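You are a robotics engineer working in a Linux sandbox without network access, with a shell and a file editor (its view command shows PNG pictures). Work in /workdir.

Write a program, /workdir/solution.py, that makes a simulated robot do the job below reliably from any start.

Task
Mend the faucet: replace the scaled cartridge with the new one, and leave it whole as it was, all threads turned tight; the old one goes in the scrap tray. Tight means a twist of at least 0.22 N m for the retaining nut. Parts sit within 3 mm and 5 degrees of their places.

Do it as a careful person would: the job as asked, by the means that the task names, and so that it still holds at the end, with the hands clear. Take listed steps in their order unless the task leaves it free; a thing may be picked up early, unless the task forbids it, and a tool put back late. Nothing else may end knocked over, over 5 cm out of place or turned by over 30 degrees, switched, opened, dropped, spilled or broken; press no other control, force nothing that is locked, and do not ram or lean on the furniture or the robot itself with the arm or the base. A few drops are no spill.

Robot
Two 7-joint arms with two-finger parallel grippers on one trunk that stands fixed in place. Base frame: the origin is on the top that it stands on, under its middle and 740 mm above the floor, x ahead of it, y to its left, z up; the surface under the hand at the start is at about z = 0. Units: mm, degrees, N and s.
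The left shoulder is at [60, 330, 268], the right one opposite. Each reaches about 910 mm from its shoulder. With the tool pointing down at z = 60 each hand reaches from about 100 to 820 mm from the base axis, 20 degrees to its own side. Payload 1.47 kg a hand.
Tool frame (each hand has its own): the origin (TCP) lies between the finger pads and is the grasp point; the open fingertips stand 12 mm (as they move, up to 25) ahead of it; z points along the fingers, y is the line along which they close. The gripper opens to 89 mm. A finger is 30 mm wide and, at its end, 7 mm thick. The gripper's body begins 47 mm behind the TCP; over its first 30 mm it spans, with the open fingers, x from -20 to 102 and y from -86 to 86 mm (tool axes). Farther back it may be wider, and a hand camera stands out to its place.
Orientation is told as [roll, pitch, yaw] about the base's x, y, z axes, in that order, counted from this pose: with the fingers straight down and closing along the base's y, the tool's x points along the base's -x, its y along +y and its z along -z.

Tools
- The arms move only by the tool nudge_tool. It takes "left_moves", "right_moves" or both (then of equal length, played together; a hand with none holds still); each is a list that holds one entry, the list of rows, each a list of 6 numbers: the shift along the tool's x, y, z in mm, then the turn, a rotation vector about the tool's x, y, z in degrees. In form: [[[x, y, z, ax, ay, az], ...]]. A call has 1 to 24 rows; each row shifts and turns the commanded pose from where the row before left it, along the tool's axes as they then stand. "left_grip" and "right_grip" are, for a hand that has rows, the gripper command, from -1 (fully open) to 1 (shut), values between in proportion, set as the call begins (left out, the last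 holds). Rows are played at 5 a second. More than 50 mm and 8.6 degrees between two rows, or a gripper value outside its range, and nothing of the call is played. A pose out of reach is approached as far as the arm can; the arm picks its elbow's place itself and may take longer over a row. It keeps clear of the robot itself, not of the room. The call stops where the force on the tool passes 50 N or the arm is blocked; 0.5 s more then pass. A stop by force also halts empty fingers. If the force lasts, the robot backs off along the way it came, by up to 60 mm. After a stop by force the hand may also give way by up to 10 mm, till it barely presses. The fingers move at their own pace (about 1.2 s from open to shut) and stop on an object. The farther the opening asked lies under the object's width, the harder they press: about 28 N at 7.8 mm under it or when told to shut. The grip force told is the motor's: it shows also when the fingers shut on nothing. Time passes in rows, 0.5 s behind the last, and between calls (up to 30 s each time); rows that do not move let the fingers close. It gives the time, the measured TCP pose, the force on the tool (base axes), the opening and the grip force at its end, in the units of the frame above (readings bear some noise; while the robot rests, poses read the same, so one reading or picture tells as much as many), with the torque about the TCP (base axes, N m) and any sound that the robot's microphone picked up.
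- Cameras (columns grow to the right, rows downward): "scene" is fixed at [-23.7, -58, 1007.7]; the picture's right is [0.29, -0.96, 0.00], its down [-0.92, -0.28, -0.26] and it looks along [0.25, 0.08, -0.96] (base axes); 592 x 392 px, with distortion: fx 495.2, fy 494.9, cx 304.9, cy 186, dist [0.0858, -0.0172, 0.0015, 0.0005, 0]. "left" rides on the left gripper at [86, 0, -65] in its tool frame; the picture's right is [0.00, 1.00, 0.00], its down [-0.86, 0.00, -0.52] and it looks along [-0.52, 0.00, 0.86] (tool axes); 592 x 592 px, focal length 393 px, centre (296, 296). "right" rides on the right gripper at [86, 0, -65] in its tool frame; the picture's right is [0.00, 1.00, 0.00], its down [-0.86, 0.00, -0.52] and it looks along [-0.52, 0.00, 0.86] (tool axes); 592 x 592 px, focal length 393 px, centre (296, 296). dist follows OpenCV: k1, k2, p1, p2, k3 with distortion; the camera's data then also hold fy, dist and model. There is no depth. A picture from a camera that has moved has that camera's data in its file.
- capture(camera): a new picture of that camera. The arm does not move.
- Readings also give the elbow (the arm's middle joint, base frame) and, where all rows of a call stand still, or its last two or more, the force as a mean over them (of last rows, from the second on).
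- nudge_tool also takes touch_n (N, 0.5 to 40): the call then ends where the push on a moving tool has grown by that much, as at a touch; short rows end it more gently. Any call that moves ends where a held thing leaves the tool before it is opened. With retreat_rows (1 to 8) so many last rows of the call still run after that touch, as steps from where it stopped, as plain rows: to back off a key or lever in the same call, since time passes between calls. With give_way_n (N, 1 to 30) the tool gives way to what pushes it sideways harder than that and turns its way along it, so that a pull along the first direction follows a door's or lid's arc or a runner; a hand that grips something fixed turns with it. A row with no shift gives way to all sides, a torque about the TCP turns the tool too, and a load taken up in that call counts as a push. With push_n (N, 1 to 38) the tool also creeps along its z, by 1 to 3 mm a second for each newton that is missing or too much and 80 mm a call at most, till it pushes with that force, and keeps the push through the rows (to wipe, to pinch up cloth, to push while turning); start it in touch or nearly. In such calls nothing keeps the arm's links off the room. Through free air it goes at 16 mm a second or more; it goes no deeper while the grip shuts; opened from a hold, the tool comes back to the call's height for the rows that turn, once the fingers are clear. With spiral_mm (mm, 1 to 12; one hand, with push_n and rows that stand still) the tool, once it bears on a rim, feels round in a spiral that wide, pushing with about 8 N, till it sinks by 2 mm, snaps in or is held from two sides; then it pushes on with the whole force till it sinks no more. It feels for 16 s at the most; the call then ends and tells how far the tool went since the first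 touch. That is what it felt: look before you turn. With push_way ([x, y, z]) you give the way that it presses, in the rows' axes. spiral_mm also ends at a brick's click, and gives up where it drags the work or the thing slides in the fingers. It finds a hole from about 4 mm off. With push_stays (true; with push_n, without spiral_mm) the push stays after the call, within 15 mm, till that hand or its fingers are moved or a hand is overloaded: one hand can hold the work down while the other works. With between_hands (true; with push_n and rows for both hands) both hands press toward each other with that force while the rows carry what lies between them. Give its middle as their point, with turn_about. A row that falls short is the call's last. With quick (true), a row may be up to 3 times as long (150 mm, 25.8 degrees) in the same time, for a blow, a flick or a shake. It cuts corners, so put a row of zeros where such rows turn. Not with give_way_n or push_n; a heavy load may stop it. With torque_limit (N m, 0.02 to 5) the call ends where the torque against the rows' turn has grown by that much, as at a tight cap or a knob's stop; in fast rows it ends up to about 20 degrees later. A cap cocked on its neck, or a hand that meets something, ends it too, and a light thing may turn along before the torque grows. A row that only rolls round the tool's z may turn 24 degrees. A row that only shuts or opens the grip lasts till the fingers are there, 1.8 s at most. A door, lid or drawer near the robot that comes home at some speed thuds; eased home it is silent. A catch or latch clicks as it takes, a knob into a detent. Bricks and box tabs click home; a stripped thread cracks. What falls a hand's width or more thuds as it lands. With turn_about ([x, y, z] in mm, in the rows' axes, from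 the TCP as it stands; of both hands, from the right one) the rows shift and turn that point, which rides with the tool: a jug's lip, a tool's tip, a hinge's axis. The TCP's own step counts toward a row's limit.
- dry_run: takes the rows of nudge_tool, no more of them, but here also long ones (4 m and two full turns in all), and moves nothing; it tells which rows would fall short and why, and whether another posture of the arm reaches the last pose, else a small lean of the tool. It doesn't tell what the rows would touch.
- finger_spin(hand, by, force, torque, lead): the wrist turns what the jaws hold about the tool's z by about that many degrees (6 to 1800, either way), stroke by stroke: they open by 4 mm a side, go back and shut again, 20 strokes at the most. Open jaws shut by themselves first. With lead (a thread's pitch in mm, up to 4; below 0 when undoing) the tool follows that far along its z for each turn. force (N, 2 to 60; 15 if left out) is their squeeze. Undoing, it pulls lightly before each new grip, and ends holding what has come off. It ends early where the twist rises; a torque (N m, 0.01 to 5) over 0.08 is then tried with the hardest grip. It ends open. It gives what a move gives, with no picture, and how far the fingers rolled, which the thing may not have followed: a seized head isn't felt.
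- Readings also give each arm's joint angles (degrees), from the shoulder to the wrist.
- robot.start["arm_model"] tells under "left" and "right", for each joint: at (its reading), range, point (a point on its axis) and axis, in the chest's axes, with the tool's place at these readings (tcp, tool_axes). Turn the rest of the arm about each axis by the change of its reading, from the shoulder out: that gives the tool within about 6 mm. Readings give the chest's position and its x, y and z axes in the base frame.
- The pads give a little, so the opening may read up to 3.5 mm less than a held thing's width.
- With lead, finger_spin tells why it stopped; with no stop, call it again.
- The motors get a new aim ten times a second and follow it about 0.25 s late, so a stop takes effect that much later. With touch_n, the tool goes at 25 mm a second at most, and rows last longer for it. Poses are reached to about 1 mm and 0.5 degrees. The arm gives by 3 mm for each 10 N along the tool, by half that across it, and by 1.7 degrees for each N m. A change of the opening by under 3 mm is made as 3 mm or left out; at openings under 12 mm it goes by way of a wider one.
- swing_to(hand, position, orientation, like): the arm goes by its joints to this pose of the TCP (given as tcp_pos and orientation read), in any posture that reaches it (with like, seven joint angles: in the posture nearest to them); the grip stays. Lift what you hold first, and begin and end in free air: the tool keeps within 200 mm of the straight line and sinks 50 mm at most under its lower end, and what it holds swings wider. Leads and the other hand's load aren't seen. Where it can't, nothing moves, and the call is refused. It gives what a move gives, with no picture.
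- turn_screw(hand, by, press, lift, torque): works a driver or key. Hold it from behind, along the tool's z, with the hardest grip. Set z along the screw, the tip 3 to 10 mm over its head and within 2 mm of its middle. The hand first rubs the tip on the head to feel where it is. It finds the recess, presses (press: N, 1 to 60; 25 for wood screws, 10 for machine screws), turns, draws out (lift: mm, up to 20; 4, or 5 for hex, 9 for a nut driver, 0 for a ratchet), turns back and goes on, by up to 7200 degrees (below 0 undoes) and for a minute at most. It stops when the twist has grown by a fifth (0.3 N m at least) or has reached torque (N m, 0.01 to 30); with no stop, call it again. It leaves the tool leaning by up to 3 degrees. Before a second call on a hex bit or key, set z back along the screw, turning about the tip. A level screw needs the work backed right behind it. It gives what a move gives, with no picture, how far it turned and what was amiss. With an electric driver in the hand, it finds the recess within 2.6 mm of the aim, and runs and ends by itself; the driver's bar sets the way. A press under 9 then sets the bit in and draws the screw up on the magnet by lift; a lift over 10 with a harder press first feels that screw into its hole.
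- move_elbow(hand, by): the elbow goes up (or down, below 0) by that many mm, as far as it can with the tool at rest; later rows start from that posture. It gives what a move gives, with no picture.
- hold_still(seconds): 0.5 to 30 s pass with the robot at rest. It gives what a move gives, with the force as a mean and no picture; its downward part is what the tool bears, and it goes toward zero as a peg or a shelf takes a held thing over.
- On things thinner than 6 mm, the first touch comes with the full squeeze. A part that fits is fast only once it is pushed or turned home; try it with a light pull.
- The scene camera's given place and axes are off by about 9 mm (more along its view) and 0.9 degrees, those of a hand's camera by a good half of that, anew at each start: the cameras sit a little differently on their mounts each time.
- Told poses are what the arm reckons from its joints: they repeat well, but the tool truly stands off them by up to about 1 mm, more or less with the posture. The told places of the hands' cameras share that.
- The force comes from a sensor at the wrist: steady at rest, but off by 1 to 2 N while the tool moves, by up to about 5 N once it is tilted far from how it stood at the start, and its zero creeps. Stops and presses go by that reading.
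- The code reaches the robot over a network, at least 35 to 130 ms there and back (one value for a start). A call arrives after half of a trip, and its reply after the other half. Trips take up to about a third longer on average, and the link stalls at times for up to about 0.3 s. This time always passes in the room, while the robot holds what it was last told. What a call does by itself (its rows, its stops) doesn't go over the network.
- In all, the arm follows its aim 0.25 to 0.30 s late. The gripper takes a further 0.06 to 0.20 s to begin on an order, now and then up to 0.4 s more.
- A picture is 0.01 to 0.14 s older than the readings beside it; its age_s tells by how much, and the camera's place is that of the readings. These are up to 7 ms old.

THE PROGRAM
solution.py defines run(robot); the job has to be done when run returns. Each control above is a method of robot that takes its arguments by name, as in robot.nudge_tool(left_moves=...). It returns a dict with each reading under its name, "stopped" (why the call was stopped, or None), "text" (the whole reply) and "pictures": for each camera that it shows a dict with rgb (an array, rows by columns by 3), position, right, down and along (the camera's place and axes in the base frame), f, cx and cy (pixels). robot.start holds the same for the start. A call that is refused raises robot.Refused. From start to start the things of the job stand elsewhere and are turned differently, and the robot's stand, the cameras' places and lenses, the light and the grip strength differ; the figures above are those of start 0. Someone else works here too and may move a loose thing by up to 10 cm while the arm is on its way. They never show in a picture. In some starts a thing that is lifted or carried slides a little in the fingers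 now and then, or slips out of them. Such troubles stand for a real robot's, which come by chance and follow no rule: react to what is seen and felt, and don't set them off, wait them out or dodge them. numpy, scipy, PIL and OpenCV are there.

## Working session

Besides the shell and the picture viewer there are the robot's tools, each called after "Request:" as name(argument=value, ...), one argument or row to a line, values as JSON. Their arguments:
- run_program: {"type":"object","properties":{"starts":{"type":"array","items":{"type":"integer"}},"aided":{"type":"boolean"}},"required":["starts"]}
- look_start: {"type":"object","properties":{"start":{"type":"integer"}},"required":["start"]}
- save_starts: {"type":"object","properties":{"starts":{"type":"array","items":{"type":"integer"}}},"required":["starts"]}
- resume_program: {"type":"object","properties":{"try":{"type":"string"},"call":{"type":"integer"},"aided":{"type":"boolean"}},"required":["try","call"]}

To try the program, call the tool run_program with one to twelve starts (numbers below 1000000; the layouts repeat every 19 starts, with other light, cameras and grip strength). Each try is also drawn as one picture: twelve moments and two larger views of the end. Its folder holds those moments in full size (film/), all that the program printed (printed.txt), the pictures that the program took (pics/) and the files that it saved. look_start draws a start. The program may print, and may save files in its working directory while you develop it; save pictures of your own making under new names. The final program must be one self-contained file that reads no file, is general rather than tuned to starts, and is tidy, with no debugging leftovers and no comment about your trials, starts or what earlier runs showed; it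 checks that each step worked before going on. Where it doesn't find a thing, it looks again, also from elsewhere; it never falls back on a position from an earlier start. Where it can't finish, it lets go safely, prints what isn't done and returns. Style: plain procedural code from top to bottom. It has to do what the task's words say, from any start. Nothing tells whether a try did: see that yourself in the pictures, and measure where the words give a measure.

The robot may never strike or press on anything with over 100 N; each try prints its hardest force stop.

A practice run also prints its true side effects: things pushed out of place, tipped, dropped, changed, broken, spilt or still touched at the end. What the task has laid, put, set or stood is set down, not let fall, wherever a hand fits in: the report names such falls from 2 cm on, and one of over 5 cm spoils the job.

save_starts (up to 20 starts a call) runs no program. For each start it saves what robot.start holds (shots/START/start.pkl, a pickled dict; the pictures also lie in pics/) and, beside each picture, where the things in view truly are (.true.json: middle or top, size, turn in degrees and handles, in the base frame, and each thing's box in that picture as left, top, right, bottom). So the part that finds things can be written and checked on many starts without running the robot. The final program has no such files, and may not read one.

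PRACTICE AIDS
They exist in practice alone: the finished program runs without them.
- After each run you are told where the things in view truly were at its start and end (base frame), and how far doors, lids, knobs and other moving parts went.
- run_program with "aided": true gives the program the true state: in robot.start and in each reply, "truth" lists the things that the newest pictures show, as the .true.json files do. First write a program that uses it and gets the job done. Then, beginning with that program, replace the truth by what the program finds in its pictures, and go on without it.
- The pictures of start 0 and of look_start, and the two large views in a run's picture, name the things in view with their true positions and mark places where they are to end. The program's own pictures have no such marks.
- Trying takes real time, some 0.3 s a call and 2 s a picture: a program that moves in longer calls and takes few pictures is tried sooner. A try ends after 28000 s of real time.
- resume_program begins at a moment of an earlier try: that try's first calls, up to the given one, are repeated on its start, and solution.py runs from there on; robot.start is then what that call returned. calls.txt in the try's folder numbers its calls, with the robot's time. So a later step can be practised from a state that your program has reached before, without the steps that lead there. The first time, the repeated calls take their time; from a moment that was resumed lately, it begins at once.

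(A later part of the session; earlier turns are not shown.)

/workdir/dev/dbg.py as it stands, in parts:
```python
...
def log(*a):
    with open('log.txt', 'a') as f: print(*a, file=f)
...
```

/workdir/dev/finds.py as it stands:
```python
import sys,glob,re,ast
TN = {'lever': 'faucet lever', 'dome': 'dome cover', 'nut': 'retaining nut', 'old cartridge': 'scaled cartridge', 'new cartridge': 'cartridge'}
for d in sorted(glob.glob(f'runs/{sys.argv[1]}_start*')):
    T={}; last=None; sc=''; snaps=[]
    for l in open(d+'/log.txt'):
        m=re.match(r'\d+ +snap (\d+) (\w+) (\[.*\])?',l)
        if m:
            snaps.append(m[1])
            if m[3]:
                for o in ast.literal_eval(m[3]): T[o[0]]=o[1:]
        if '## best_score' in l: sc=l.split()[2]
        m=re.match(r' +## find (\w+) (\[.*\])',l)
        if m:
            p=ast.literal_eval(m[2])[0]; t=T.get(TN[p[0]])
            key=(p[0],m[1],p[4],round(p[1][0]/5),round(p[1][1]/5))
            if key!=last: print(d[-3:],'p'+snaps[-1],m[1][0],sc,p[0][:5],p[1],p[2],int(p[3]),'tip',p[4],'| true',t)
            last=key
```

```bash
cd /workdir; cat /tmp/s1.txt | cut -c1-170; cat > dev/acts.py <<'E'
import re,sys
# acts.py RUN_startN : one line per change of activity
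last=None;n=0;mg=999
for l in open(f'/workdir/runs/{sys.argv[1]}/log.txt'):
    m=re.match(r'(\d+) (t\d+) (\S+) ([lr]) (\[.*?\]) o (\[.*?\]).* w (\S+) q (\[.*?\]) eg (-?\d+)',l)
    if m:
        key=(m[3].split('/')[0],m[4])
        if key!=last and last: print(*prev,'n',n,'min eg',mg); n=0; mg=999
        last=key; n+=1; mg=min(mg,int(m[9])); prev=m[1],m[2],m[3],m[4],m[5],'w',m[7],m[8]
    elif 'TUMBLE' in l or 'leant' in l or 'REFUSED' in l or '## find ' in l or '## grasp' in l: print(l.rstrip()[:110])
E
python3 dev/acts.py 037_start167 | cut -c1-150 | head -120
```

```text
026_start134 14 new car OK  mean 0.57 best 0.53 [0.54 0.59] moved 1 tip 0 foot 0.0 [ 19. 144.] | ([18.0, 143.0], 0.0, 105.0, 0)
026_start137 15 new car OK  mean 0.53 best 0.54 [0.53 0.52 0.53] moved 3 tip 0 foot 0.0 [147. 125.] | ([147.0, 125.0], 0.0, 109.0, 0)
026_start138 15 new car OK  mean 0.58 best 0.53 [0.6  0.56 0.59] moved 6 tip 0 foot 0.0 [214. 253.] | ([213.0, 253.0], 0.0, 46.0, 0)
026_start141 14 new car OK  mean 0.61 best 0.56 [0.6  0.61] moved 1 tip 0 foot 0.0 [ 42. 104.] | ([42.0, 103.0], 0.0, 54.0, 0)
026_start142 15 new car OK  mean 0.52 best 0.52 [0.42 0.55 0.59] moved 3 tip 0 foot 0.0 [158. -72.] | ([160.0, -72.0], 0.0, 158.0, 0)
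026_start145 15 new car OK  mean 0.57 best 0.53 [0.55 0.51 0.63] moved 5 tip 0 foot 0.0 [236. 260.] | ([234.0, 259.0], 0.0, 58.0, 0)
028_start134 22 dome OK  mean 0.67 best 0.71 [0.6  0.71 0.7 ] moved 110 tip 0 foot 0.0 [423. 503.] | ([421.0, 503.0], 0.0, -100.0, 0)
028_start134 28 nut OK  mean 0.59 best 0.65 [0.59 0.53 0.65] moved 9 tip 2 foot 0.0 [301. 309.] | ([299.0, 308.0], -9.0, 154.0, 95)
028_start136 16 dome OK  mean 0.39 best 0.43 [0.43 0.35] moved 5 tip 1 foot 0.0 [ 222. -468.] | ([220.0, -468.0], 0.0, -160.0, 180)
028_start136 20 dome OK  mean 0.54 best 0.60 [0.54 0.47 0.6 ] moved 2 tip 1 foot 0.0 [ 220. -468.] | ([220.0, -468.0], 0.0, -160.0, 180)
028_start137 16 dome OK  mean 0.49 best 0.53 [0.53 0.47 0.48] moved 32 tip 1 foot 0.0 [286. 131.] | ([286.0, 132.0], 0.0, -27.0, 180)
028_start138 17 dome BAD mean 0.10 best 0.17 [0.2  0.08 0.  ] moved 47 tip 1 foot 0.0 [329. 283.] | ([169.0, 485.0], -6.0, -83.0, 90)
028_start139 17 dome OK  mean 0.47 best 0.48 [0.47 0.48 0.44] moved 46 tip 1 foot 0.0 [280.   5.] | ([279.0, 6.0], 0.0, -40.0, 180)
028_start139 21 dome OK  mean 0.48 best 0.50 [0.46 0.48 0.5 ] moved 0 tip 1 foot 0.0 [279.   5.] | ([279.0, 6.0], 0.0, -40.0, 180)
028_start139 31 nut OK  mean 0.47 best 0.67 [0.44 0.3  0.67] moved 20 tip 2 foot 0.0 [ 505. -311.] | ([506.0, -309.0], -9.0, -22.0, 95)
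028_start139 35 old car OK  mean 0.31 best 0.44 [0.1  0.44 0.39] moved 204 tip 1 foot 0.0 [ 589. -224.] | ([588.0, -222.0], -9.0, -46.0, 90)
028_start139 48 new car OK  mean 0.68 best 0.67 [0.69 0.69 0.67] moved 77 tip 1 foot 0.0 [ 397. -141.] | ([395.0, -139.0], -2.0, -32.0, 90)
028_start140 17 dome OK  mean 0.52 best 0.54 [0.52 0.54 0.51] moved 32 tip 1 foot 0.0 [ 237. -352.] | ([236.0, -351.0], 0.0, -27.0, 180)
028_start140 21 dome OK  mean 0.53 best 0.56 [0.5  0.56 0.51] moved 2 tip 1 foot 0.0 [ 236. -352.] | ([236.0, -351.0], 0.0, -27.0, 180)
028_start140 35 nut OK  mean 0.26 best 0.36 [0.33 0.32 0.13] moved 92 tip 2 foot 0.0 [ 206. -432.] | ([203.0, -430.0], -9.0, -3.0, 95)
028_start140 39 nut OK  mean 0.58 best 0.63 [0.6  0.63 0.52] moved 10 tip 2 foot 0.0 [ 203. -435.] | ([203.0, -432.0], -9.0, -2.0, 95)
028_start140 43 old car OK  mean 0.35 best 0.31 [0.33 0.29 0.42] moved 43 tip 1 foot 0.0 [ 510. -379.] | ([510.0, -377.0], -9.0, -79.0, 90)
028_start140 73 new car OK  mean 0.64 best 0.63 [0.7  0.59 0.63] moved 85 tip 1 foot 0.0 [ 330. -235.] | ([330.0, -234.0], -7.0, 99.0, 90)
028_start142 22 nut OK  mean 0.70 best 0.72 [0.79 0.63 0.69] moved 150 tip 1 foot 0.0 [ 389. -466.] | ([389.0, -467.0], 0.0, -72.0, 180)
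028_start142 28 old car OK  mean 0.42 best 0.48 [0.42 0.36 0.48] moved 54 tip 1 foot 0.0 [ 235. -470.] | ([235.0, -470.0], -6.0, -174.0, 90)
028_start142 38 new car OK  mean 0.61 best 0.58 [0.63 0.57 0.63] moved 107 tip 1 foot 0.0 [ 207. -321.] | ([207.0, -319.0], -9.0, -59.0, 90)
028_start142 46 new car OK  mean 0.66 best 0.66 [0.68 0.66 0.66] moved 30 tip 1 foot 0.0 [312.  68.] | ([312.0, 69.0], -7.0, -73.0, 90)
028_start142 53 new car OK  mean 0.61 best 0.65 [0.61 0.61] moved 81 tip 1 foot 0.0 [256.  92.] | ([255.0, 92.0], -9.0, 36.0, 90)
028_start142 69 nut OK  mean 0.70 best 0.70 [0.69 0.7  0.69] moved 2 tip 1 foot 0.0 [ 363. -539.] | ([363.0, -539.0], 0.0, 26.0, 180)
028_start142 85 nut OK  mean 0.71 best 0.70 [0.74 0.7  0.69] moved 41 tip 1 foot 0.0 [297.  86.] | ([296.0, 86.0], 0.0, 124.0, 180)
028_start142 89 nut OK  mean 0.71 best 0.72 [0.71 0.72 0.69] moved 2 tip 1 foot 0.0 [273.  89.] | ([273.0, 89.0], 0.0, 80.0, 180)
028_start143 17 dome BAD mean 0.24 best 0.32 [0.32 0.32 0.08] moved 225 tip 0 foot 0.0 [ 178. -577.] | ([288.0, -394.0], -2.0, -132.0, 126)
028_start143 23 nut OK  mean 0.69 best 0.70 [0.7  0.69 0.69] moved 29 tip 1 foot 0.0 [ 217. -439.] | ([217.0, -439.0], 0.0, -13.0, 180)
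028_start144 17 dome OK  mean 0.73 best 0.71 [0.78 0.69 0.71] moved 58 tip 0 foot 0.0 [ 475. -203.] | ([475.0, -204.0], 0.0, 58.0, 0)
028_start144 23 nut OK  mean 0.40 best 0.46 [0.49 0.46 0.25] moved 28 tip 2 foot 0.0 [ 275. -339.] | ([274.0, -342.0], -7.0, -63.0, 81)
028_start144 27 old car OK  mean 0.40 best 0.43 [0.43 0.39 0.39] moved 47 tip 1 foot 0.0 [ 245. -364.] | ([245.0, -366.0], -6.0, 131.0, 90)
028_start144 36 new car OK  mean 0.53 best 0.56 [0.56 0.46 0.56] moved 84 tip 0 foot 0.0 [ 242. -483.] | ([242.0, -483.0], 0.0, -89.0, 0)
028_start145 17 dome OK  mean 0.17 best 0.35 [0.07 0.16 0.28] moved 128 tip 1 foot 0.0 [266. 203.] | ([259.0, 201.0], -3.0, 165.0, 142)
028_start145 23 nut OK  mean 0.69 best 0.73 [0.7  0.73 0.65] moved 13 tip 1 foot 0.0 [262. 353.] | ([262.0, 353.0], 0.0, 5.0, 180)
028_start145 29 old car OK  mean 0.40 best 0.47 [0.39 0.47 0.35] moved 122 tip 1 foot 0.0 [271. 258.] | ([270.0, 258.0], -9.0, 21.0, 90)
028_start145 42 new car OK  mean 0.71 best 0.72 [0.73 0.69 0.72] moved 8 tip 1 foot 0.0 [240. 368.] | ([241.0, 369.0], -2.0, 176.0, 90)
028_start145 46 new car OK  mean 0.67 best 0.68 [0.67 0.65 0.68] moved 70 tip 1 foot 0.0 [186. 324.] | ([186.0, 324.0], 0.0, 146.0, 90)
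033_start156 16 old car OK  mean 0.40 best 0.33 [0.37 0.44 0.38] moved 3 tip 0 foot 4.0 [ 200. -472.] | ([201.0, -472.0], 4.0, 144.0, 0)
033_start160 13 dome BAD mean 0.15 best 0.38 [ 0.15 -0.02  0.33] moved 29 tip 1 foot 19.0 [ 240. -187.] | ([215.0, -139.0], 89.0, -36.0, 0)
033_start160 16 dome BAD mean 0.21 best 0.41 [0.23 0.32 0.09] moved 64 tip 1 foot 19.0 [ 271. -131.] | ([215.0, -139.0], 89.0, -36.0, 0)
033_start160 18 dome BAD mean 0.26 best 0.49 [0.49 0.02] moved 132 tip 1 foot 19.0 [ 140. -112.] | ([215.0, -139.0], 89.0, -36.0, 0)
033_start160 21 dome BAD mean 0.17 best 0.48 [ 0.36 -0.06  0.2 ] moved 193 tip 1 foot 0.0 [ 330. -146.] | ([215.0, -139.0], 89.0, -36.0, 0)
033_start163 58 dome OK  mean 0.47 best 0.62 [0.39 0.4  0.62] moved 64 tip 1 foot 0.0 [ 355. -132.] | ([355.0, -130.0], 0.0, -57.0, 180)
033_start163 61 dome OK  mean 0.53 best 0.65 [0.65 0.5  0.43] moved 7 tip 1 foot 0.0 [ 389. -158.] | ([389.0, -156.0], 0.0, -58.0, 180)
033_start163 64 dome OK  mean 0.47 best 0.57 [0.54 0.5  0.37] moved 0 tip 1 foot 0.0 [ 390. -158.] | ([390.0, -157.0], 0.0, -61.0, 180)
033_start165 20 new car OK  mean 0.56 best 0.52 [0.54 0.57 0.57] moved 32 tip 0 foot 0.0 [198. 114.] | ([198.0, 117.0], 0.0, -92.0, 0)
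033_start165 24 new car OK  mean 0.46 best 0.45 [0.46 0.47 0.44] moved 0 tip 0 foot 0.0 [134. -35.] | ([134.0, -34.0], 0.0, -114.0, 0)
033_start166 13 dome OK  mean 0.71 best 0.73 [0.73 0.69 0.71] moved 15 tip 0 foot 0.0 [ 288. -451.] | ([289.0, -451.0], 0.0, -1.0, 0)
033_start166 17 dome OK  mean 0.70 best 0.71 [0.71 0.7  0.7 ] moved 1 tip 0 foot 0.0 [ 287. -451.] | ([289.0, -451.0], 0.0, -3.0, 0)
033_start166 23 old car OK  mean 0.31 best 0.34 [0.34 0.27 0.33] moved 85 tip 1 foot 0.0 [ 370. -296.] | ([373.0, -295.0], 0.0, -145.0, 86)
033_start166 26 old car OK  mean 0.35 best 0.32 [0.4  0.38 0.27] moved 43 tip 1 foot 0.0 [ 372. -305.] | ([374.0, -304.0], -7.0, -149.0, 90)
033_start166 35 old car OK  mean 0.33 best 0.46 [0.4  0.27 0.31] moved 1 tip 1 foot 0.0 [ 372. -305.] | ([374.0, -304.0], -7.0, -149.0, 90)
033_start166 47 new car OK  mean 0.50 best 0.51 [0.51 0.49 0.5 ] moved 5 tip 0 foot 19.0 [ 244. -173.] | ([244.0, -174.0], 18.0, 34.0, 0)
033_start167 21 nut OK  mean 0.72 best 0.73 [0.73 0.72 0.73] moved 43 tip 1 foot 0.0 [126. -17.] | ([125.0, -17.0], 0.0, -146.0, 180)
036_start153 13 dome OK  mean 0.68 best 0.69 [0.67 0.76 0.59] moved 122 tip 0 foot 0.0 [400. 183.] | ([401.0, 183.0], 0.0, -146.0, 0)
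036_start153 17 dome OK  mean 0.12 best 0.18 [0.03 0.15 0.17] moved 26 tip 1 foot 0.0 [356. 247.] | ([352.0, 249.0], -8.0, 145.0, 90)
036_start153 29 dome OK  mean 0.14 best 0.19 [0.04 0.18 0.19] moved 3 tip 1 foot 0.0 [354. 248.] | ([352.0, 249.0], -8.0, 145.0, 90)
036_start153 38 dome BAD mean 0.17 best 0.30 [0.3  0.03 0.17] moved 26 tip 1 foot 19.0 [189.  53.] | ([352.0, 249.0], -8.0, 145.0, 90)
036_start154 27 nut OK  mean 0.66 best 0.73 [0.73 0.56 0.67] moved 34 tip 0 foot 19.0 [323. 296.] | ([323.0, 295.0], 18.0, -128.0, 0)
036_start154 40 nut OK  mean 0.66 best 0.68 [0.66 0.65 0.68] moved 81 tip 1 foot 0.0 [296. 501.] | ([297.0, 501.0], 0.0, 161.0, 180)
036_start156 13 dome OK  mean 0.65 best 0.63 [0.7  0.65 0.61] moved 93 tip 0 foot 0.0 [249.   5.] | ([250.0, 4.0], 0.0, -51.0, 0)
036_start156 24 new car OK  mean 0.43 best 0.48 [0.55 0.51 0.25] moved 60 tip 0 foot 19.0 [230. -93.] | ([230.0, -93.0], 18.0, -62.0, 0)
036_start156 33 new car OK  mean 0.52 best 0.56 [0.42 0.59 0.55] moved 0 tip 0 foot 19.0 [230. -92.] | ([230.0, -93.0], 18.0, -62.0, 0)
036_start160 13 dome OK  mean 0.64 best 0.68 [0.61 0.63 0.68] moved 34 tip 0 foot 0.0 [ 327. -356.] | ([328.0, -356.0], 0.0, -72.0, 0)
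036_start160 25 new car OK  mean 0.48 best 0.53 [0.59 0.6  0.26] moved 54 tip 0 foot 19.0 [ 260. -111.] | ([260.0, -110.0], 18.0, -13.0, 0)
036_start160 34 new car OK  mean 0.56 best 0.56 [0.61 0.57 0.5 ] moved 0 tip 0 foot 19.0 [ 260. -111.] | ([260.0, -110.0], 18.0, -13.0, 0)
036_start160 37 new car OK  mean 0.63 best 0.58 [0.63 0.63] moved 10 tip 0 foot 0.0 [ 75. -70.] | ([75.0, -71.0], 0.0, 95.0, 0)
036_start160 41 new car OK  mean 0.58 best 0.53 [0.52 0.58 0.62] moved 8 tip 0 foot 0.0 [114. -28.] | ([113.0, -28.0], 0.0, 35.0, 0)
036_start162 13 dome OK  mean 0.47 best 0.48 [0.49 0.45 0.48] moved 50 tip 1 foot 0.0 [ 377. -339.] | ([379.0, -340.0], 0.0, -162.0, 180)
036_start162 22 dome BAD mean 0.15 best 0.37 [0.33 0.13 0.  ] moved 253 tip 0 foot 0.0 [-53.  47.] | ([379.0, -340.0], 0.0, -162.0, 180)
036_start162 25 dome BAD mean 0.20 best 0.36 [0.02 0.36 0.23] moved 226 tip 0 foot 0.0 [-20.  48.] | ([379.0, -340.0], 0.0, -162.0, 180)
036_start162 49 dome BAD mean 0.32 best 0.47 [0.17 0.47 0.32] moved 4 tip 1 foot 0.0 [223. -28.] | ([379.0, -340.0], 0.0, -162.0, 180)
036_start163 39 dome OK  mean 0.49 best 0.61 [0.61 0.38 0.47] moved 149 tip 1 foot 0.0 [ 210. -289.] | ([211.0, -290.0], 0.0, -26.0, 180)
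036_start166 23 dome OK  mean 0.67 best 0.71 [0.71 0.62 0.67] moved 11 tip 0 foot 0.0 [ 340. -364.] | ([341.0, -364.0], 0.0, -10.0, 0)
036_start166 27 dome OK  mean 0.68 best 0.71 [0.71 0.68 0.66] moved 0 tip 0 foot 0.0 [ 339. -363.] | ([340.0, -363.0], 0.0, -8.0, 0)
036_start166 39 nut OK  mean 0.72 best 0.73 [0.7  0.73 0.74] moved 34 tip 0 foot 0.0 [ 289. -484.] | ([290.0, -484.0], 0.0, -80.0, 0)
036_start166 43 nut OK  mean 0.73 best 0.73 [0.72 0.73 0.74] moved 88 tip 0 foot 0.0 [ 200. -486.] | ([201.0, -485.0], 0.0, -81.0, 0)
036_start166 51 nut OK  mean 0.68 best 0.67 [0.59 0.7  0.74] moved 34 tip 0 foot 0.0 [ 277. -466.] | ([278.0, -466.0], 0.0, -89.0, 0)
036_start167 24 new car OK  mean 0.60 best 0.59 [0.53 0.66 0.6 ] moved 92 tip 1 foot 19.0 [ 130. -103.] | ([128.0, -101.0], 10.0, -50.0, 90)
036_start167 27 new car OK  mean 0.68 best 0.69 [0.68 0.69 0.66] moved 23 tip 1 foot 0.0 [  74. -106.] | ([74.0, -106.0], -9.0, -60.0, 90)
3 t5 survey/overview/retire r [292.8, -445.6, 600.1] w 88.9 [-26, -15, 0, 64, 0, 130, 60] n 3 min eg 999
16 t23 survey/overview/retire l [212.4, 119.0, 600.2] w 88.9 [51, -14, 1, 64, 0, 130, 59] n 7 min eg 999
26 t40 survey/overview/travel r [260.6, -110.0, 449.8] w 88.9 [-25, -64, 43, 110, 16, 100, 53] n 5 min eg 999
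38 t59 centre_on_faucet/travel r [212.1, -136.8, 183.8] w 88.9 [34, -47, 16, 161, 13, 65, -117] n 4 min eg 852
43 t63 take/grasp/settle r [215.5, -139.7, 172.4] w 62.7 [33, -46, 16, 162, 13, 63, -116] n 2 min eg 910
44 t65 grasp/ease_to/glide r [215.3, -139.6, 133.5] w 62.7 [34, -41, 17, 167, 14, 54, -116] n 1 min eg 892
   ## grasp True [('lever', [215.5, -139.1], 335, 107.0, 0)]   cpu 0.0
47 t70 take/lift r [215.1, -140.2, 162.9] w 41.6 [33, -45, 17, 163, 13, 61, -116] n 3 min eg 892
   ## TUMBLE lever ['set_aside', 'stand', 'travel'] [ 272. -177.  148.]
51 t85 set_aside/stand/travel r [288.9, -188.4, 148.8] w 55.7 [9, -38, 22, 161, 16, 55, -71] n 2 min eg 844
   ## find False [('lever', [288.9, -188.4], 335, 0.0, 0)]   cpu 17.7
63 t98 search/views_round/travel r [272.2, -254.3, 209.6] w 88.9 [-32, -69, 38, 157, 35, 87, 86] n 3 min eg 760
66 t120 overview/retire/travel r [259.7, -109.5, 449.5] w 88.9 [-9, -38, 31, 105, 20, 107, 34] n 1 min eg 801
69 t124 search/overview/retire r [293.3, -445.7, 599.6] w 88.9 [-26, -14, 0, 64, 0, 130, 60] n 3 min eg 738
107 t165 search/overview/retire l [211.8, 119.1, 599.9] w 88.9 [51, -15, 1, 64, 0, 130, 59] n 32 min eg 185
   ## find True [('lever', [198.4, -398.8], 328, 0.0, 2)]   cpu 114.6
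   ## find True [('lever', [189.7, -415.3], 225, 0.0, 2)]   cpu 1.5
130 t229 search/views_round/travel r [185.1, -406.4, 221.2] w 88.9 [-45, -69, 22, 162, 7, 91, 111] n 8 min eg 674
140 t237 take/grasp/settle r [132.5, -464.8, 65.4] w 29.9 [-52, -55, -49, 181, -27, 59, 70] n 2 min eg 734
141 t239 grasp/ease_to/glide r [142.5, -455.8, 29.6] w 29.9 [-37, -63, -81, 181, -59, 61, 88] n 1 min eg 823
   ## grasp True [('lever', [189.7, -415.3], 225, 0.0, 2)]   cpu 0.0
143 t243 take/lift r [110.0, -488.0, 49.4] w 9.9 [-37, -67, -77, 174, -54, 69, 83] n 2 min eg 821
   ## TUMBLE lever ['set_aside', 'stand', 'travel'] [ 240. -555.   72.]
147 t267 set_aside/stand/travel r [272.0, -571.9, 76.9] w 23.1 [43, -58, -89, 136, -49, 79, 51] n 2 min eg 991
   ## find False [('lever', [272.0, -571.9], 225, 0.0, 2)]   cpu 18.7
160 t282 search/views_round/travel r [330.3, -538.9, 209.9] w 88.9 [48, -73, -60, 137, -56, 96, -17] n 4 min eg 916
163 t306 overview/retire/travel r [259.6, -109.5, 448.6] w 88.9 [96, -36, -27, 106, -16, 105, -38] n 1 min eg 807
166 t314 search/overview/retire r [292.4, -445.9, 599.9] w 88.9 [-27, -15, 0, 64, 0, 130, -60] n 3 min eg 746
204 t354 search/overview/retire l [211.8, 118.4, 599.9] w 88.9 [51, -15, 1, 64, 0, 130, 59] n 32 min eg 182
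   ## find True [('lever', [84.7, 44.7], 134, 0.0, 2)]   cpu 137.9
   ## find False [('lever', [84.7, 44.7], 134, 0.0, 2)]   cpu 1.7
225 t412 search/views_round/travel r [119.1, 64.1, 217.9] w 88.9 [1, 16, 74, 113, 7, 83, -134] n 7 min eg 638
228 t418 overview/retire/travel r [259.4, -110.6, 450.4] w 88.9 [-26, -46, 36, 104, 27, 113, -95] n 1 min eg 765
231 t423 search/overview/retire r [292.4, -445.9, 599.6] w 88.9 [-28, -15, 1, 64, 0, 130, -60] n 3 min eg 718
240 t432 search/overview/travel l [235.2, 192.6, 527.9] w 88.9 [66, -47, -10, 105, -10, 106, 3] n 8 min eg 169
246 t438 retire l [212.0, 119.1, 600.0] w 88.9 [53, -14, 0, 64, 0, 131, -12] n 6 min eg 187
255 t451 search/views_round/travel r [112.7, 17.2, 218.1] w 88.9 [18, -41, 39, 150, 59, 73, -107] n 3 min eg 811
261 t455 views_round/retire/travel r [260.3, -110.3, 450.5] w 88.4 [-4, -36, 29, 106, 17, 106, -76] n 1 min eg 810
264 t460 search/views_round/retire r [293.0, -445.2, 599.9] w 88.9 [-28, -14, 0, 64, 0, 130, -54] n 3 min eg 746
   ## find False [('lever', [84.7, 44.7], 134, 0.0, 2)]   cpu 12.5
281 t486 search/overview/travel l [136.9, 89.9, 331.7] w 88.9 [66, -61, -4, 150, 10, 75, -41] n 13 min eg 159
297 t501 retire l [212.2, 119.4, 600.1] w 88.9 [55, -15, 0, 64, 0, 130, -31] n 15 min eg 173
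306 t514 search/views_round/travel r [111.8, 17.0, 218.1] w 88.4 [21, -40, 37, 150, 58, 71, -106] n 3 min eg 811
312 t518 views_round/retire/travel r [259.6, -109.5, 450.9] w 88.9 [-1, -35, 28, 105, 16, 106, -74] n 1 min eg 813
315 t523 search/views_round/retire r [292.7, -445.9, 599.9] w 88.9 [-25, -14, 0, 64, 0, 130, -53] n 3 min eg 748
   ## find False [('lever', [84.7, 44.7], 134, 0.0, 2)]   cpu 13.0
357 t576 search/overview/retire l [212.3, 119.3, 599.8] w 88.9 [50, -14, 1, 64, 0, 130, 58] n 33 min eg 161
   ## find True [('lever', [110.0, 92.5], 321, 0.0, 3)]   cpu 132.3
   ## find True [('lever', [95.3, 79.7], 130, 0.0, 3)]   cpu 1.7
377 t632 search/views_round/travel r [94.0, 92.0, 221.5] w 88.9 [6, -16, 66, 124, 31, 70, -121] n 6 min eg 741
382 t640 take/grasp/settle r [54.9, 119.6, 65.5] w 30.4 [37, 19, 53, 131, -25, 39, -21] n 2 min eg 607
383 t642 grasp/ease_to/glide r [55.1, 119.5, 27.6] w 30.4 [42, 25, 46, 131, -33, 35, -15] n 1 min eg 580
   ## grasp False [('lever', [95.3, 79.7], 130, 0.0, 3)]   cpu 0.0
386 t646 take/grasp r [54.4, 119.4, 77.4] w 29.9 [35, 17, 55, 131, -23, 40, -22] n 3 min eg 580
   ## find False [('lever', [95.3, 79.7], 130, 0.0, 3)]   cpu 11.0
393 t655 search/views_round/travel r [163.8, 79.2, 210.2] w 88.9 [0, -24, 68, 127, 25, 64, 55] n 2 min eg 717
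400 t670 overview/retire/travel r [258.7, -111.5, 450.6] w 88.9 [4, -35, 25, 106, 14, 104, 41] n 1 min eg 822
403 t675 search/overview/retire r [293.2, -446.1, 599.7] w 88.9 [-22, -15, -2, 64, 0, 130, 60] n 3 min eg 752
441 t715 search/overview/retire l [212.3, 118.8, 600.1] w 88.9 [50, -15, 2, 64, 0, 130, 59] n 32 min eg 183
   ## find True [('lever', [313.1, -164.4], 156, 0.0, 3)]   cpu 135.3
   ## find False [('lever', [313.1, -164.4], 156, 0.0, 3)]   cpu 3.5
462 t775 search/views_round/travel r [247.1, -147.0, 209.4] w 88.9 [24, -44, 17, 155, 13, 68, -132] n 7 min eg 736
465 t781 overview/retire/travel r [260.4, -109.5, 449.8] w 88.9 [4, -34, 25, 106, 14, 104, -78] n 1 min eg 820
468 t786 search/overview/retire r [292.9, -445.4, 600.6] w 88.9 [-27, -15, 0, 64, 0, 130, -60] n 3 min eg 747
478 t796 search/overview/travel l [238.2, 201.4, 518.1] w 88.9 [68, -51, -12, 109, -10, 104, -2] n 9 min eg 154
484 t802 retire l [212.6, 119.1, 600.3] w 88.9 [57, -14, -1, 64, 0, 130, -21] n 6 min eg 173
   ## find False [('lever', [313.1, -164.4], 156, 0.0, 3)]   cpu 20.5
496 t818 search/views_round/travel r [330.7, -230.3, 210.2] w 88.9 [-42, -59, 49, 148, 41, 81, 55] n 4 min eg 708
499 t842 overview/retire/travel r [259.1, -111.8, 451.6] w 88.9 [-23, -45, 35, 105, 26, 111, 25] n 1 min eg 775
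502 t848 search/overview/retire r [292.8, -444.7, 600.3] w 88.9 [-28, -15, 1, 64, 0, 130, 59] n 3 min eg 724
530 t878 search/overview/retire l [211.9, 119.3, 600.3] w 88.9 [51, -15, 1, 64, 0, 130, 59] n 22 min eg 206
   ## find True [('lever', [203.1, -45.9], -22, 0.0, 2)]   cpu 137.3
   ## find False [('lever', [203.1, -45.9], -22, 0.0, 2)]   cpu 3.1
551 t939 search/views_round/travel r [137.7, -63.3, 210.3] w 88.9 [41, -43, 28, 152, 20, 69, -140] n 7 min eg 786
554 t946 overview/retire/travel r [260.5, -110.2, 450.7] w 88.9 [6, -33, 24, 106, 13, 104, -77] n 1 min eg 821
557 t951 search/overview/retire r [293.6, -444.6, 599.6] w 88.9 [-27, -15, 1, 64, 0, 130, -60] n 3 min eg 746
566 t960 search/overview/travel l [234.7, 191.7, 527.3] w 88.9 [66, -48, -10, 106, -10, 106, 4] n 8 min eg 168
572 t966 retire l [211.6, 119.7, 599.7] w 88.9 [55, -15, 0, 64, 0, 130, -12] n 6 min eg 186
   ## find False [('lever', [203.1, -45.9], -22, 0.0, 2)]   cpu 19.0
584 t982 search/views_round/travel r [220.8, -111.3, 210.8] w 88.9 [-25, -83, 51, 148, 53, 102, 74] n 4 min eg 770
587 t1005 overview/retire/travel r [260.5, -110.8, 451.3] w 88.9 [-23, -45, 35, 104, 26, 111, 25] n 1 min eg 772
590 t1010 search/overview/retire r [293.3, -445.2, 600.4] w 88.9 [-25, -14, 0, 64, 0, 130, 60] n 3 min eg 724
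620 t1042 search/overview/retire l [212.0, 119.2, 599.6] w 88.9 [51, -15, 1, 64, 0, 130, 59] n 24 min eg 203
   ## find True [('lever', [107.2, 95.9], 320, 0.0, 3)]   cpu 138.5
   ## find False [('lever', [107.2, 95.9], 320, 0.0, 3)]   cpu 1.4
641 t1102 search/views_round/travel r [91.0, 96.2, 220.5] w 88.9 [6, -15, 67, 123, 30, 70, -120] n 7 min eg 755
644 t1107 overview/retire/travel r [259.6, -110.6, 449.9] w 88.9 [-9, -39, 31, 106, 20, 107, -85] n 1 min eg 804
647 t1112 search/overview/retire r [294.0, -445.5, 599.8] w 88.9 [-28, -14, 1, 63, 0, 130, -60] n 3 min eg 741
656 t1120 search/overview/travel l [235.3, 191.5, 528.2] w 88.9 [66, -47, -10, 105, -10, 106, 3] n 8 min eg 168
662 t1126 retire l [211.7, 118.8, 600.0] w 88.9 [53, -15, 0, 64, 0, 130, -12] n 6 min eg 186
   ## find False [('lever', [107.2, 95.9], 320, 0.0, 3)]   cpu 15.0
674 t1144 search/views_round/travel r [92.4, 104.5, 221.4] w 88.9 [63, -9, 14, 129, 19, 56, -81] n 4 min eg 664
677 t1163 overview/retire/travel r [259.3, -107.9, 451.6] w 88.9 [47, -28, 0, 106, 0, 102, -60] n 1 min eg 834
680 t1168 search/overview/retire r [292.9, -444.9, 600.1] w 88.9 [-27, -14, 0, 64, 0, 130, -60] n 3 min eg 747
710 t1201 search/overview/retire l [212.4, 119.1, 600.2] w 88.9 [51, -14, 2, 64, 0, 130, 59] n 24 min eg 209
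   ## find True [('lever', [270.3, -405.0], 307, 0.0, 2)]   cpu 133.1
   ## find True [('lever', [275.6, -386.2], 296, 0.0, 1)]   cpu 2.8
731 t1260 search/views_round/travel r [223.9, -454.0, 210.0] w 88.9 [-69, -65, 25, 161, 23, 81, 72] n 7 min eg 613
736 t1269 take/grasp/settle r [298.9, -432.9, 65.3] w 35.2 [-50, -26, 33, 169, 25, 35, 22] n 2 min eg 700
738 t1272 grasp/ease_to/glide r [300.1, -433.3, 28.7] w 35.6 [-53, -14, 37, 170, 22, 23, 25] n 2 min eg 703
   ## grasp False [('lever', [275.6, -386.2], 296, 0.0, 1)]   cpu 0.0
741 t1277 take/grasp r [298.5, -432.7, 76.8] w 34.8 [-49, -29, 32, 169, 24, 38, 23] n 3 min eg 701
   ## find False [('lever', [275.6, -386.2], 296, 0.0, 1)]   cpu 22.9
753 t1292 search/views_round/travel r [335.1, -351.6, 210.1] w 88.4 [-18, -39, 11, 153, 8, 66, -42] n 4 min eg 601
756 t1318 overview/retire/travel r [261.0, -108.1, 449.3] w 88.4 [4, -33, 25, 106, 14, 105, -52] n 1 min eg 818
759 t1324 search/overview/retire r [292.9, -445.0, 599.5] w 88.4 [-25, -14, 0, 64, 0, 130, -34] n 3 min eg 749
797 t1364 search/overview/retire l [212.1, 118.9, 599.9] w 88.9 [51, -15, 2, 64, 0, 130, 59] n 32 min eg 186
   ## find True [('lever', [382.8, -321.2], 282, 0.0, 3)]   cpu 125.2
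   ## find False [('lever', [382.8, -321.2], 282, 0.0, 3)]   cpu 2.9
818 t1424 search/views_round/travel r [333.8, -369.3, 209.5] w 88.4 [-70, -62, 47, 150, 41, 84, 86] n 7 min eg 597
821 t1432 overview/retire/travel r [259.1, -109.6, 449.3] w 88.4 [-25, -46, 36, 105, 27, 112, 24] n 1 min eg 769
824 t1438 search/overview/retire r [293.6, -444.9, 599.7] w 88.4 [-26, -14, 0, 64, 0, 130, 59] n 3 min eg 721
834 t1447 search/overview/travel l [238.3, 200.9, 518.2] w 88.9 [69, -51, -12, 109, -10, 104, -2] n 9 min eg 153
840 t1454 retire l [211.6, 119.0, 600.0] w 88.9 [57, -14, -2, 64, 0, 131, -20] n 6 min eg 171
   ## find False [('lever', [382.8, -321.2], 282, 0.0, 3)]   cpu 19.0
851 t1468 search/views_round/travel r [334.3, -273.0, 209.3] w 88.4 [22, -38, -9, 153, -6, 65, -117] n 3 min eg 748
854 t1490 overview/retire/travel r [259.1, -108.8, 448.6] w 88.4 [21, -31, 16, 107, 8, 103, -70] n 1 min eg 832
857 t1495 search/overview/retire r [292.7, -445.8, 599.9] w 88.4 [-27, -15, 0, 64, 0, 130, -60] n 3 min eg 747
885 t1526 search/overview/retire l [211.6, 118.9, 599.7] w 88.9 [50, -15, 2, 64, 0, 130, 59] n 22 min eg 212
   ## find True [('lever', [383.1, -322.8], 281, 0.0, 3)]   cpu 128.1
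```

```bash
cd /workdir && python3 dev/finds.py 037 | cut -c1-130 | awk 'NR<8 || NR>22' | head -40;  python3 dev/acts.py 037_start167 | cut -c1-150 | grep -B3 -A6 "pass_over" | head -50; grep -n "snap" runs/037_start167/log.txt | sed -n 23,32p | cut -c1-60
```

```text
167 p13 F 0.41 lever [288.9, -188.4] 335 0 tip 0 | true ([165.0, -438.0], -13.0, -134.0, 88)
167 p19 T 0.47 lever [198.4, -398.8] 328 0 tip 2 | true ([165.0, -438.0], -13.0, -134.0, 88)
167 p22 T 0.5 lever [189.7, -415.3] 225 0 tip 2 | true ([165.0, -438.0], -13.0, -134.0, 88)
167 p25 F 0.49 lever [272.0, -571.9] 225 0 tip 2 | true ([276.0, -563.0], -13.0, -74.0, 88)
167 p31 T 0.4 lever [84.7, 44.7] 134 0 tip 2 | true ([276.0, -563.0], -13.0, -74.0, 88)
167 p34 F 0.32 lever [84.7, 44.7] 134 0 tip 2 | true ([276.0, -563.0], -13.0, -74.0, 88)
167 p44 T 0.46 lever [110.0, 92.5] 321 0 tip 3 | true ([276.0, -563.0], -13.0, -74.0, 88)
167 p121 F 0.34 lever [367.5, -330.6] 298 0 tip 1 | true ([276.0, -563.0], -13.0, -74.0, 88)
167 p127 T 0.32 lever [358.4, -333.8] 206 4 tip 0 | true ([276.0, -563.0], -13.0, -74.0, 88)
167 p130 T 0.3 lever [355.9, -343.8] 303 0 tip 1 | true ([276.0, -563.0], -13.0, -74.0, 88)
167 p133 F 0.35 lever [355.9, -343.8] 303 0 tip 1 | true ([276.0, -563.0], -13.0, -74.0, 88)
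167 p139 T 0.52 lever [345.3, -476.2] 128 0 tip 3 | true ([276.0, -563.0], -13.0, -74.0, 88)
167 p142 T 0.36 lever [337.2, -465.3] 134 4 tip 1 | true ([276.0, -563.0], -13.0, -74.0, 88)
167 p145 T 0.56 lever [268.4, -531.6] 286 0 tip 2 | true ([276.0, -563.0], -13.0, -74.0, 88)
167 p152 T 0.52 new c [96.3, 71.4] 516 0 tip 0 | true ([95.0, 72.0], 0.0, -107.0, 0)
167 p158 T 0.5 lever [247.0, -514.5] 300 0 tip 2 | true ([262.0, -542.0], -13.0, -60.0, 88)
167 p161 T 0.69 lever [141.1, -4.8] 141 0 tip 0 | true ([115.0, 17.0], 0.0, 141.0, 0)
1503 t2617 grasp/ease_to/glide r [270.8, -566.7, 27.8] w 29.7 [-41, -2, -7, 160, 0, 22, 11] n 1 min eg 744
   ## grasp True [('lever', [247.0, -514.5], 300, 0.0, 2)]   cpu 0.0
1505 t2620 take/lift r [270.6, -566.9, 48.2] w 9.9 [-41, -7, -7, 160, -1, 26, 12] n 2 min eg 744
1506 t2622 pass_over/set_jaws l [212.1, 119.2, 600.1] w 62.7 [51, -15, 1, 64, 0, 130, 59] n 1 min eg 265
1517 t2644 pass_over/swing r [325.8, -32.9, 534.5] w 9.9 [-23, -47, 22, 122, 75, 93, 160] n 10 min eg 750
1524 t2654 pass_over/set_jaws l [372.1, -13.3, 564.3] w 41.6 [48, -26, 0, 106, 0, 56, 39] n 7 min eg 257
1531 t2666 pass_over/swing r [294.0, -446.5, 599.3] w 30.4 [-19, -14, -4, 64, -1, 130, 13] n 7 min eg 754
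1534 t2670 pass_over/swing l [212.5, 119.0, 600.0] w 41.6 [49, -15, 2, 64, 1, 130, 58] n 3 min eg 264
1627 t2784 set_aside/stand/bear_down l [139.9, -3.2, 27.4] w 41.6 [61, 1, 14, 155, -1, 23, 37] n 87 min eg 236
1628 t2786 stand/release/set_jaws l [140.0, -3.1, 27.3] w 62.5 [61, 1, 14, 155, -1, 23, 37] n 1 min eg 296
1629 t2787 set_aside/stand/release l [139.8, -2.5, 76.6] w 62.5 [61, -8, 15, 154, 4, 33, 33] n 1 min eg 281
   ## find True [('lever', [141.1, -4.8], 141, 0.0, 0)]   cpu 18.3
1726 t2841 search/views_round/travel l [129.6, -16.1, 220.3] w 88.4 [76, -28, -4, 147, 13, 54, -69] n 41 min eg 174
1747 t2878 choose_grip/retire/travel l [259.7, 110.2, 449.4] w 88.4 [58, -29, -6, 107, -3, 102, -52] n 19 min eg 207
138:152    snap 23 views_round [('cartridge', [95.0, 72.0], 
140:156    snap 24 views_round [('cartridge', [95.0, 72.0], 
143:161    snap 25 views_round [('cartridge', [95.0, 72.0], 
175:186    snap 26 overview 
181:193    snap 27 overview 
187:200    snap 28 overview 
193:207    snap 29 overview 
195:210    snap 30 overview 
197:213    snap 31 overview 
201:217    snap 32 views_round [('cartridge', [95.0, 72.0], 
```

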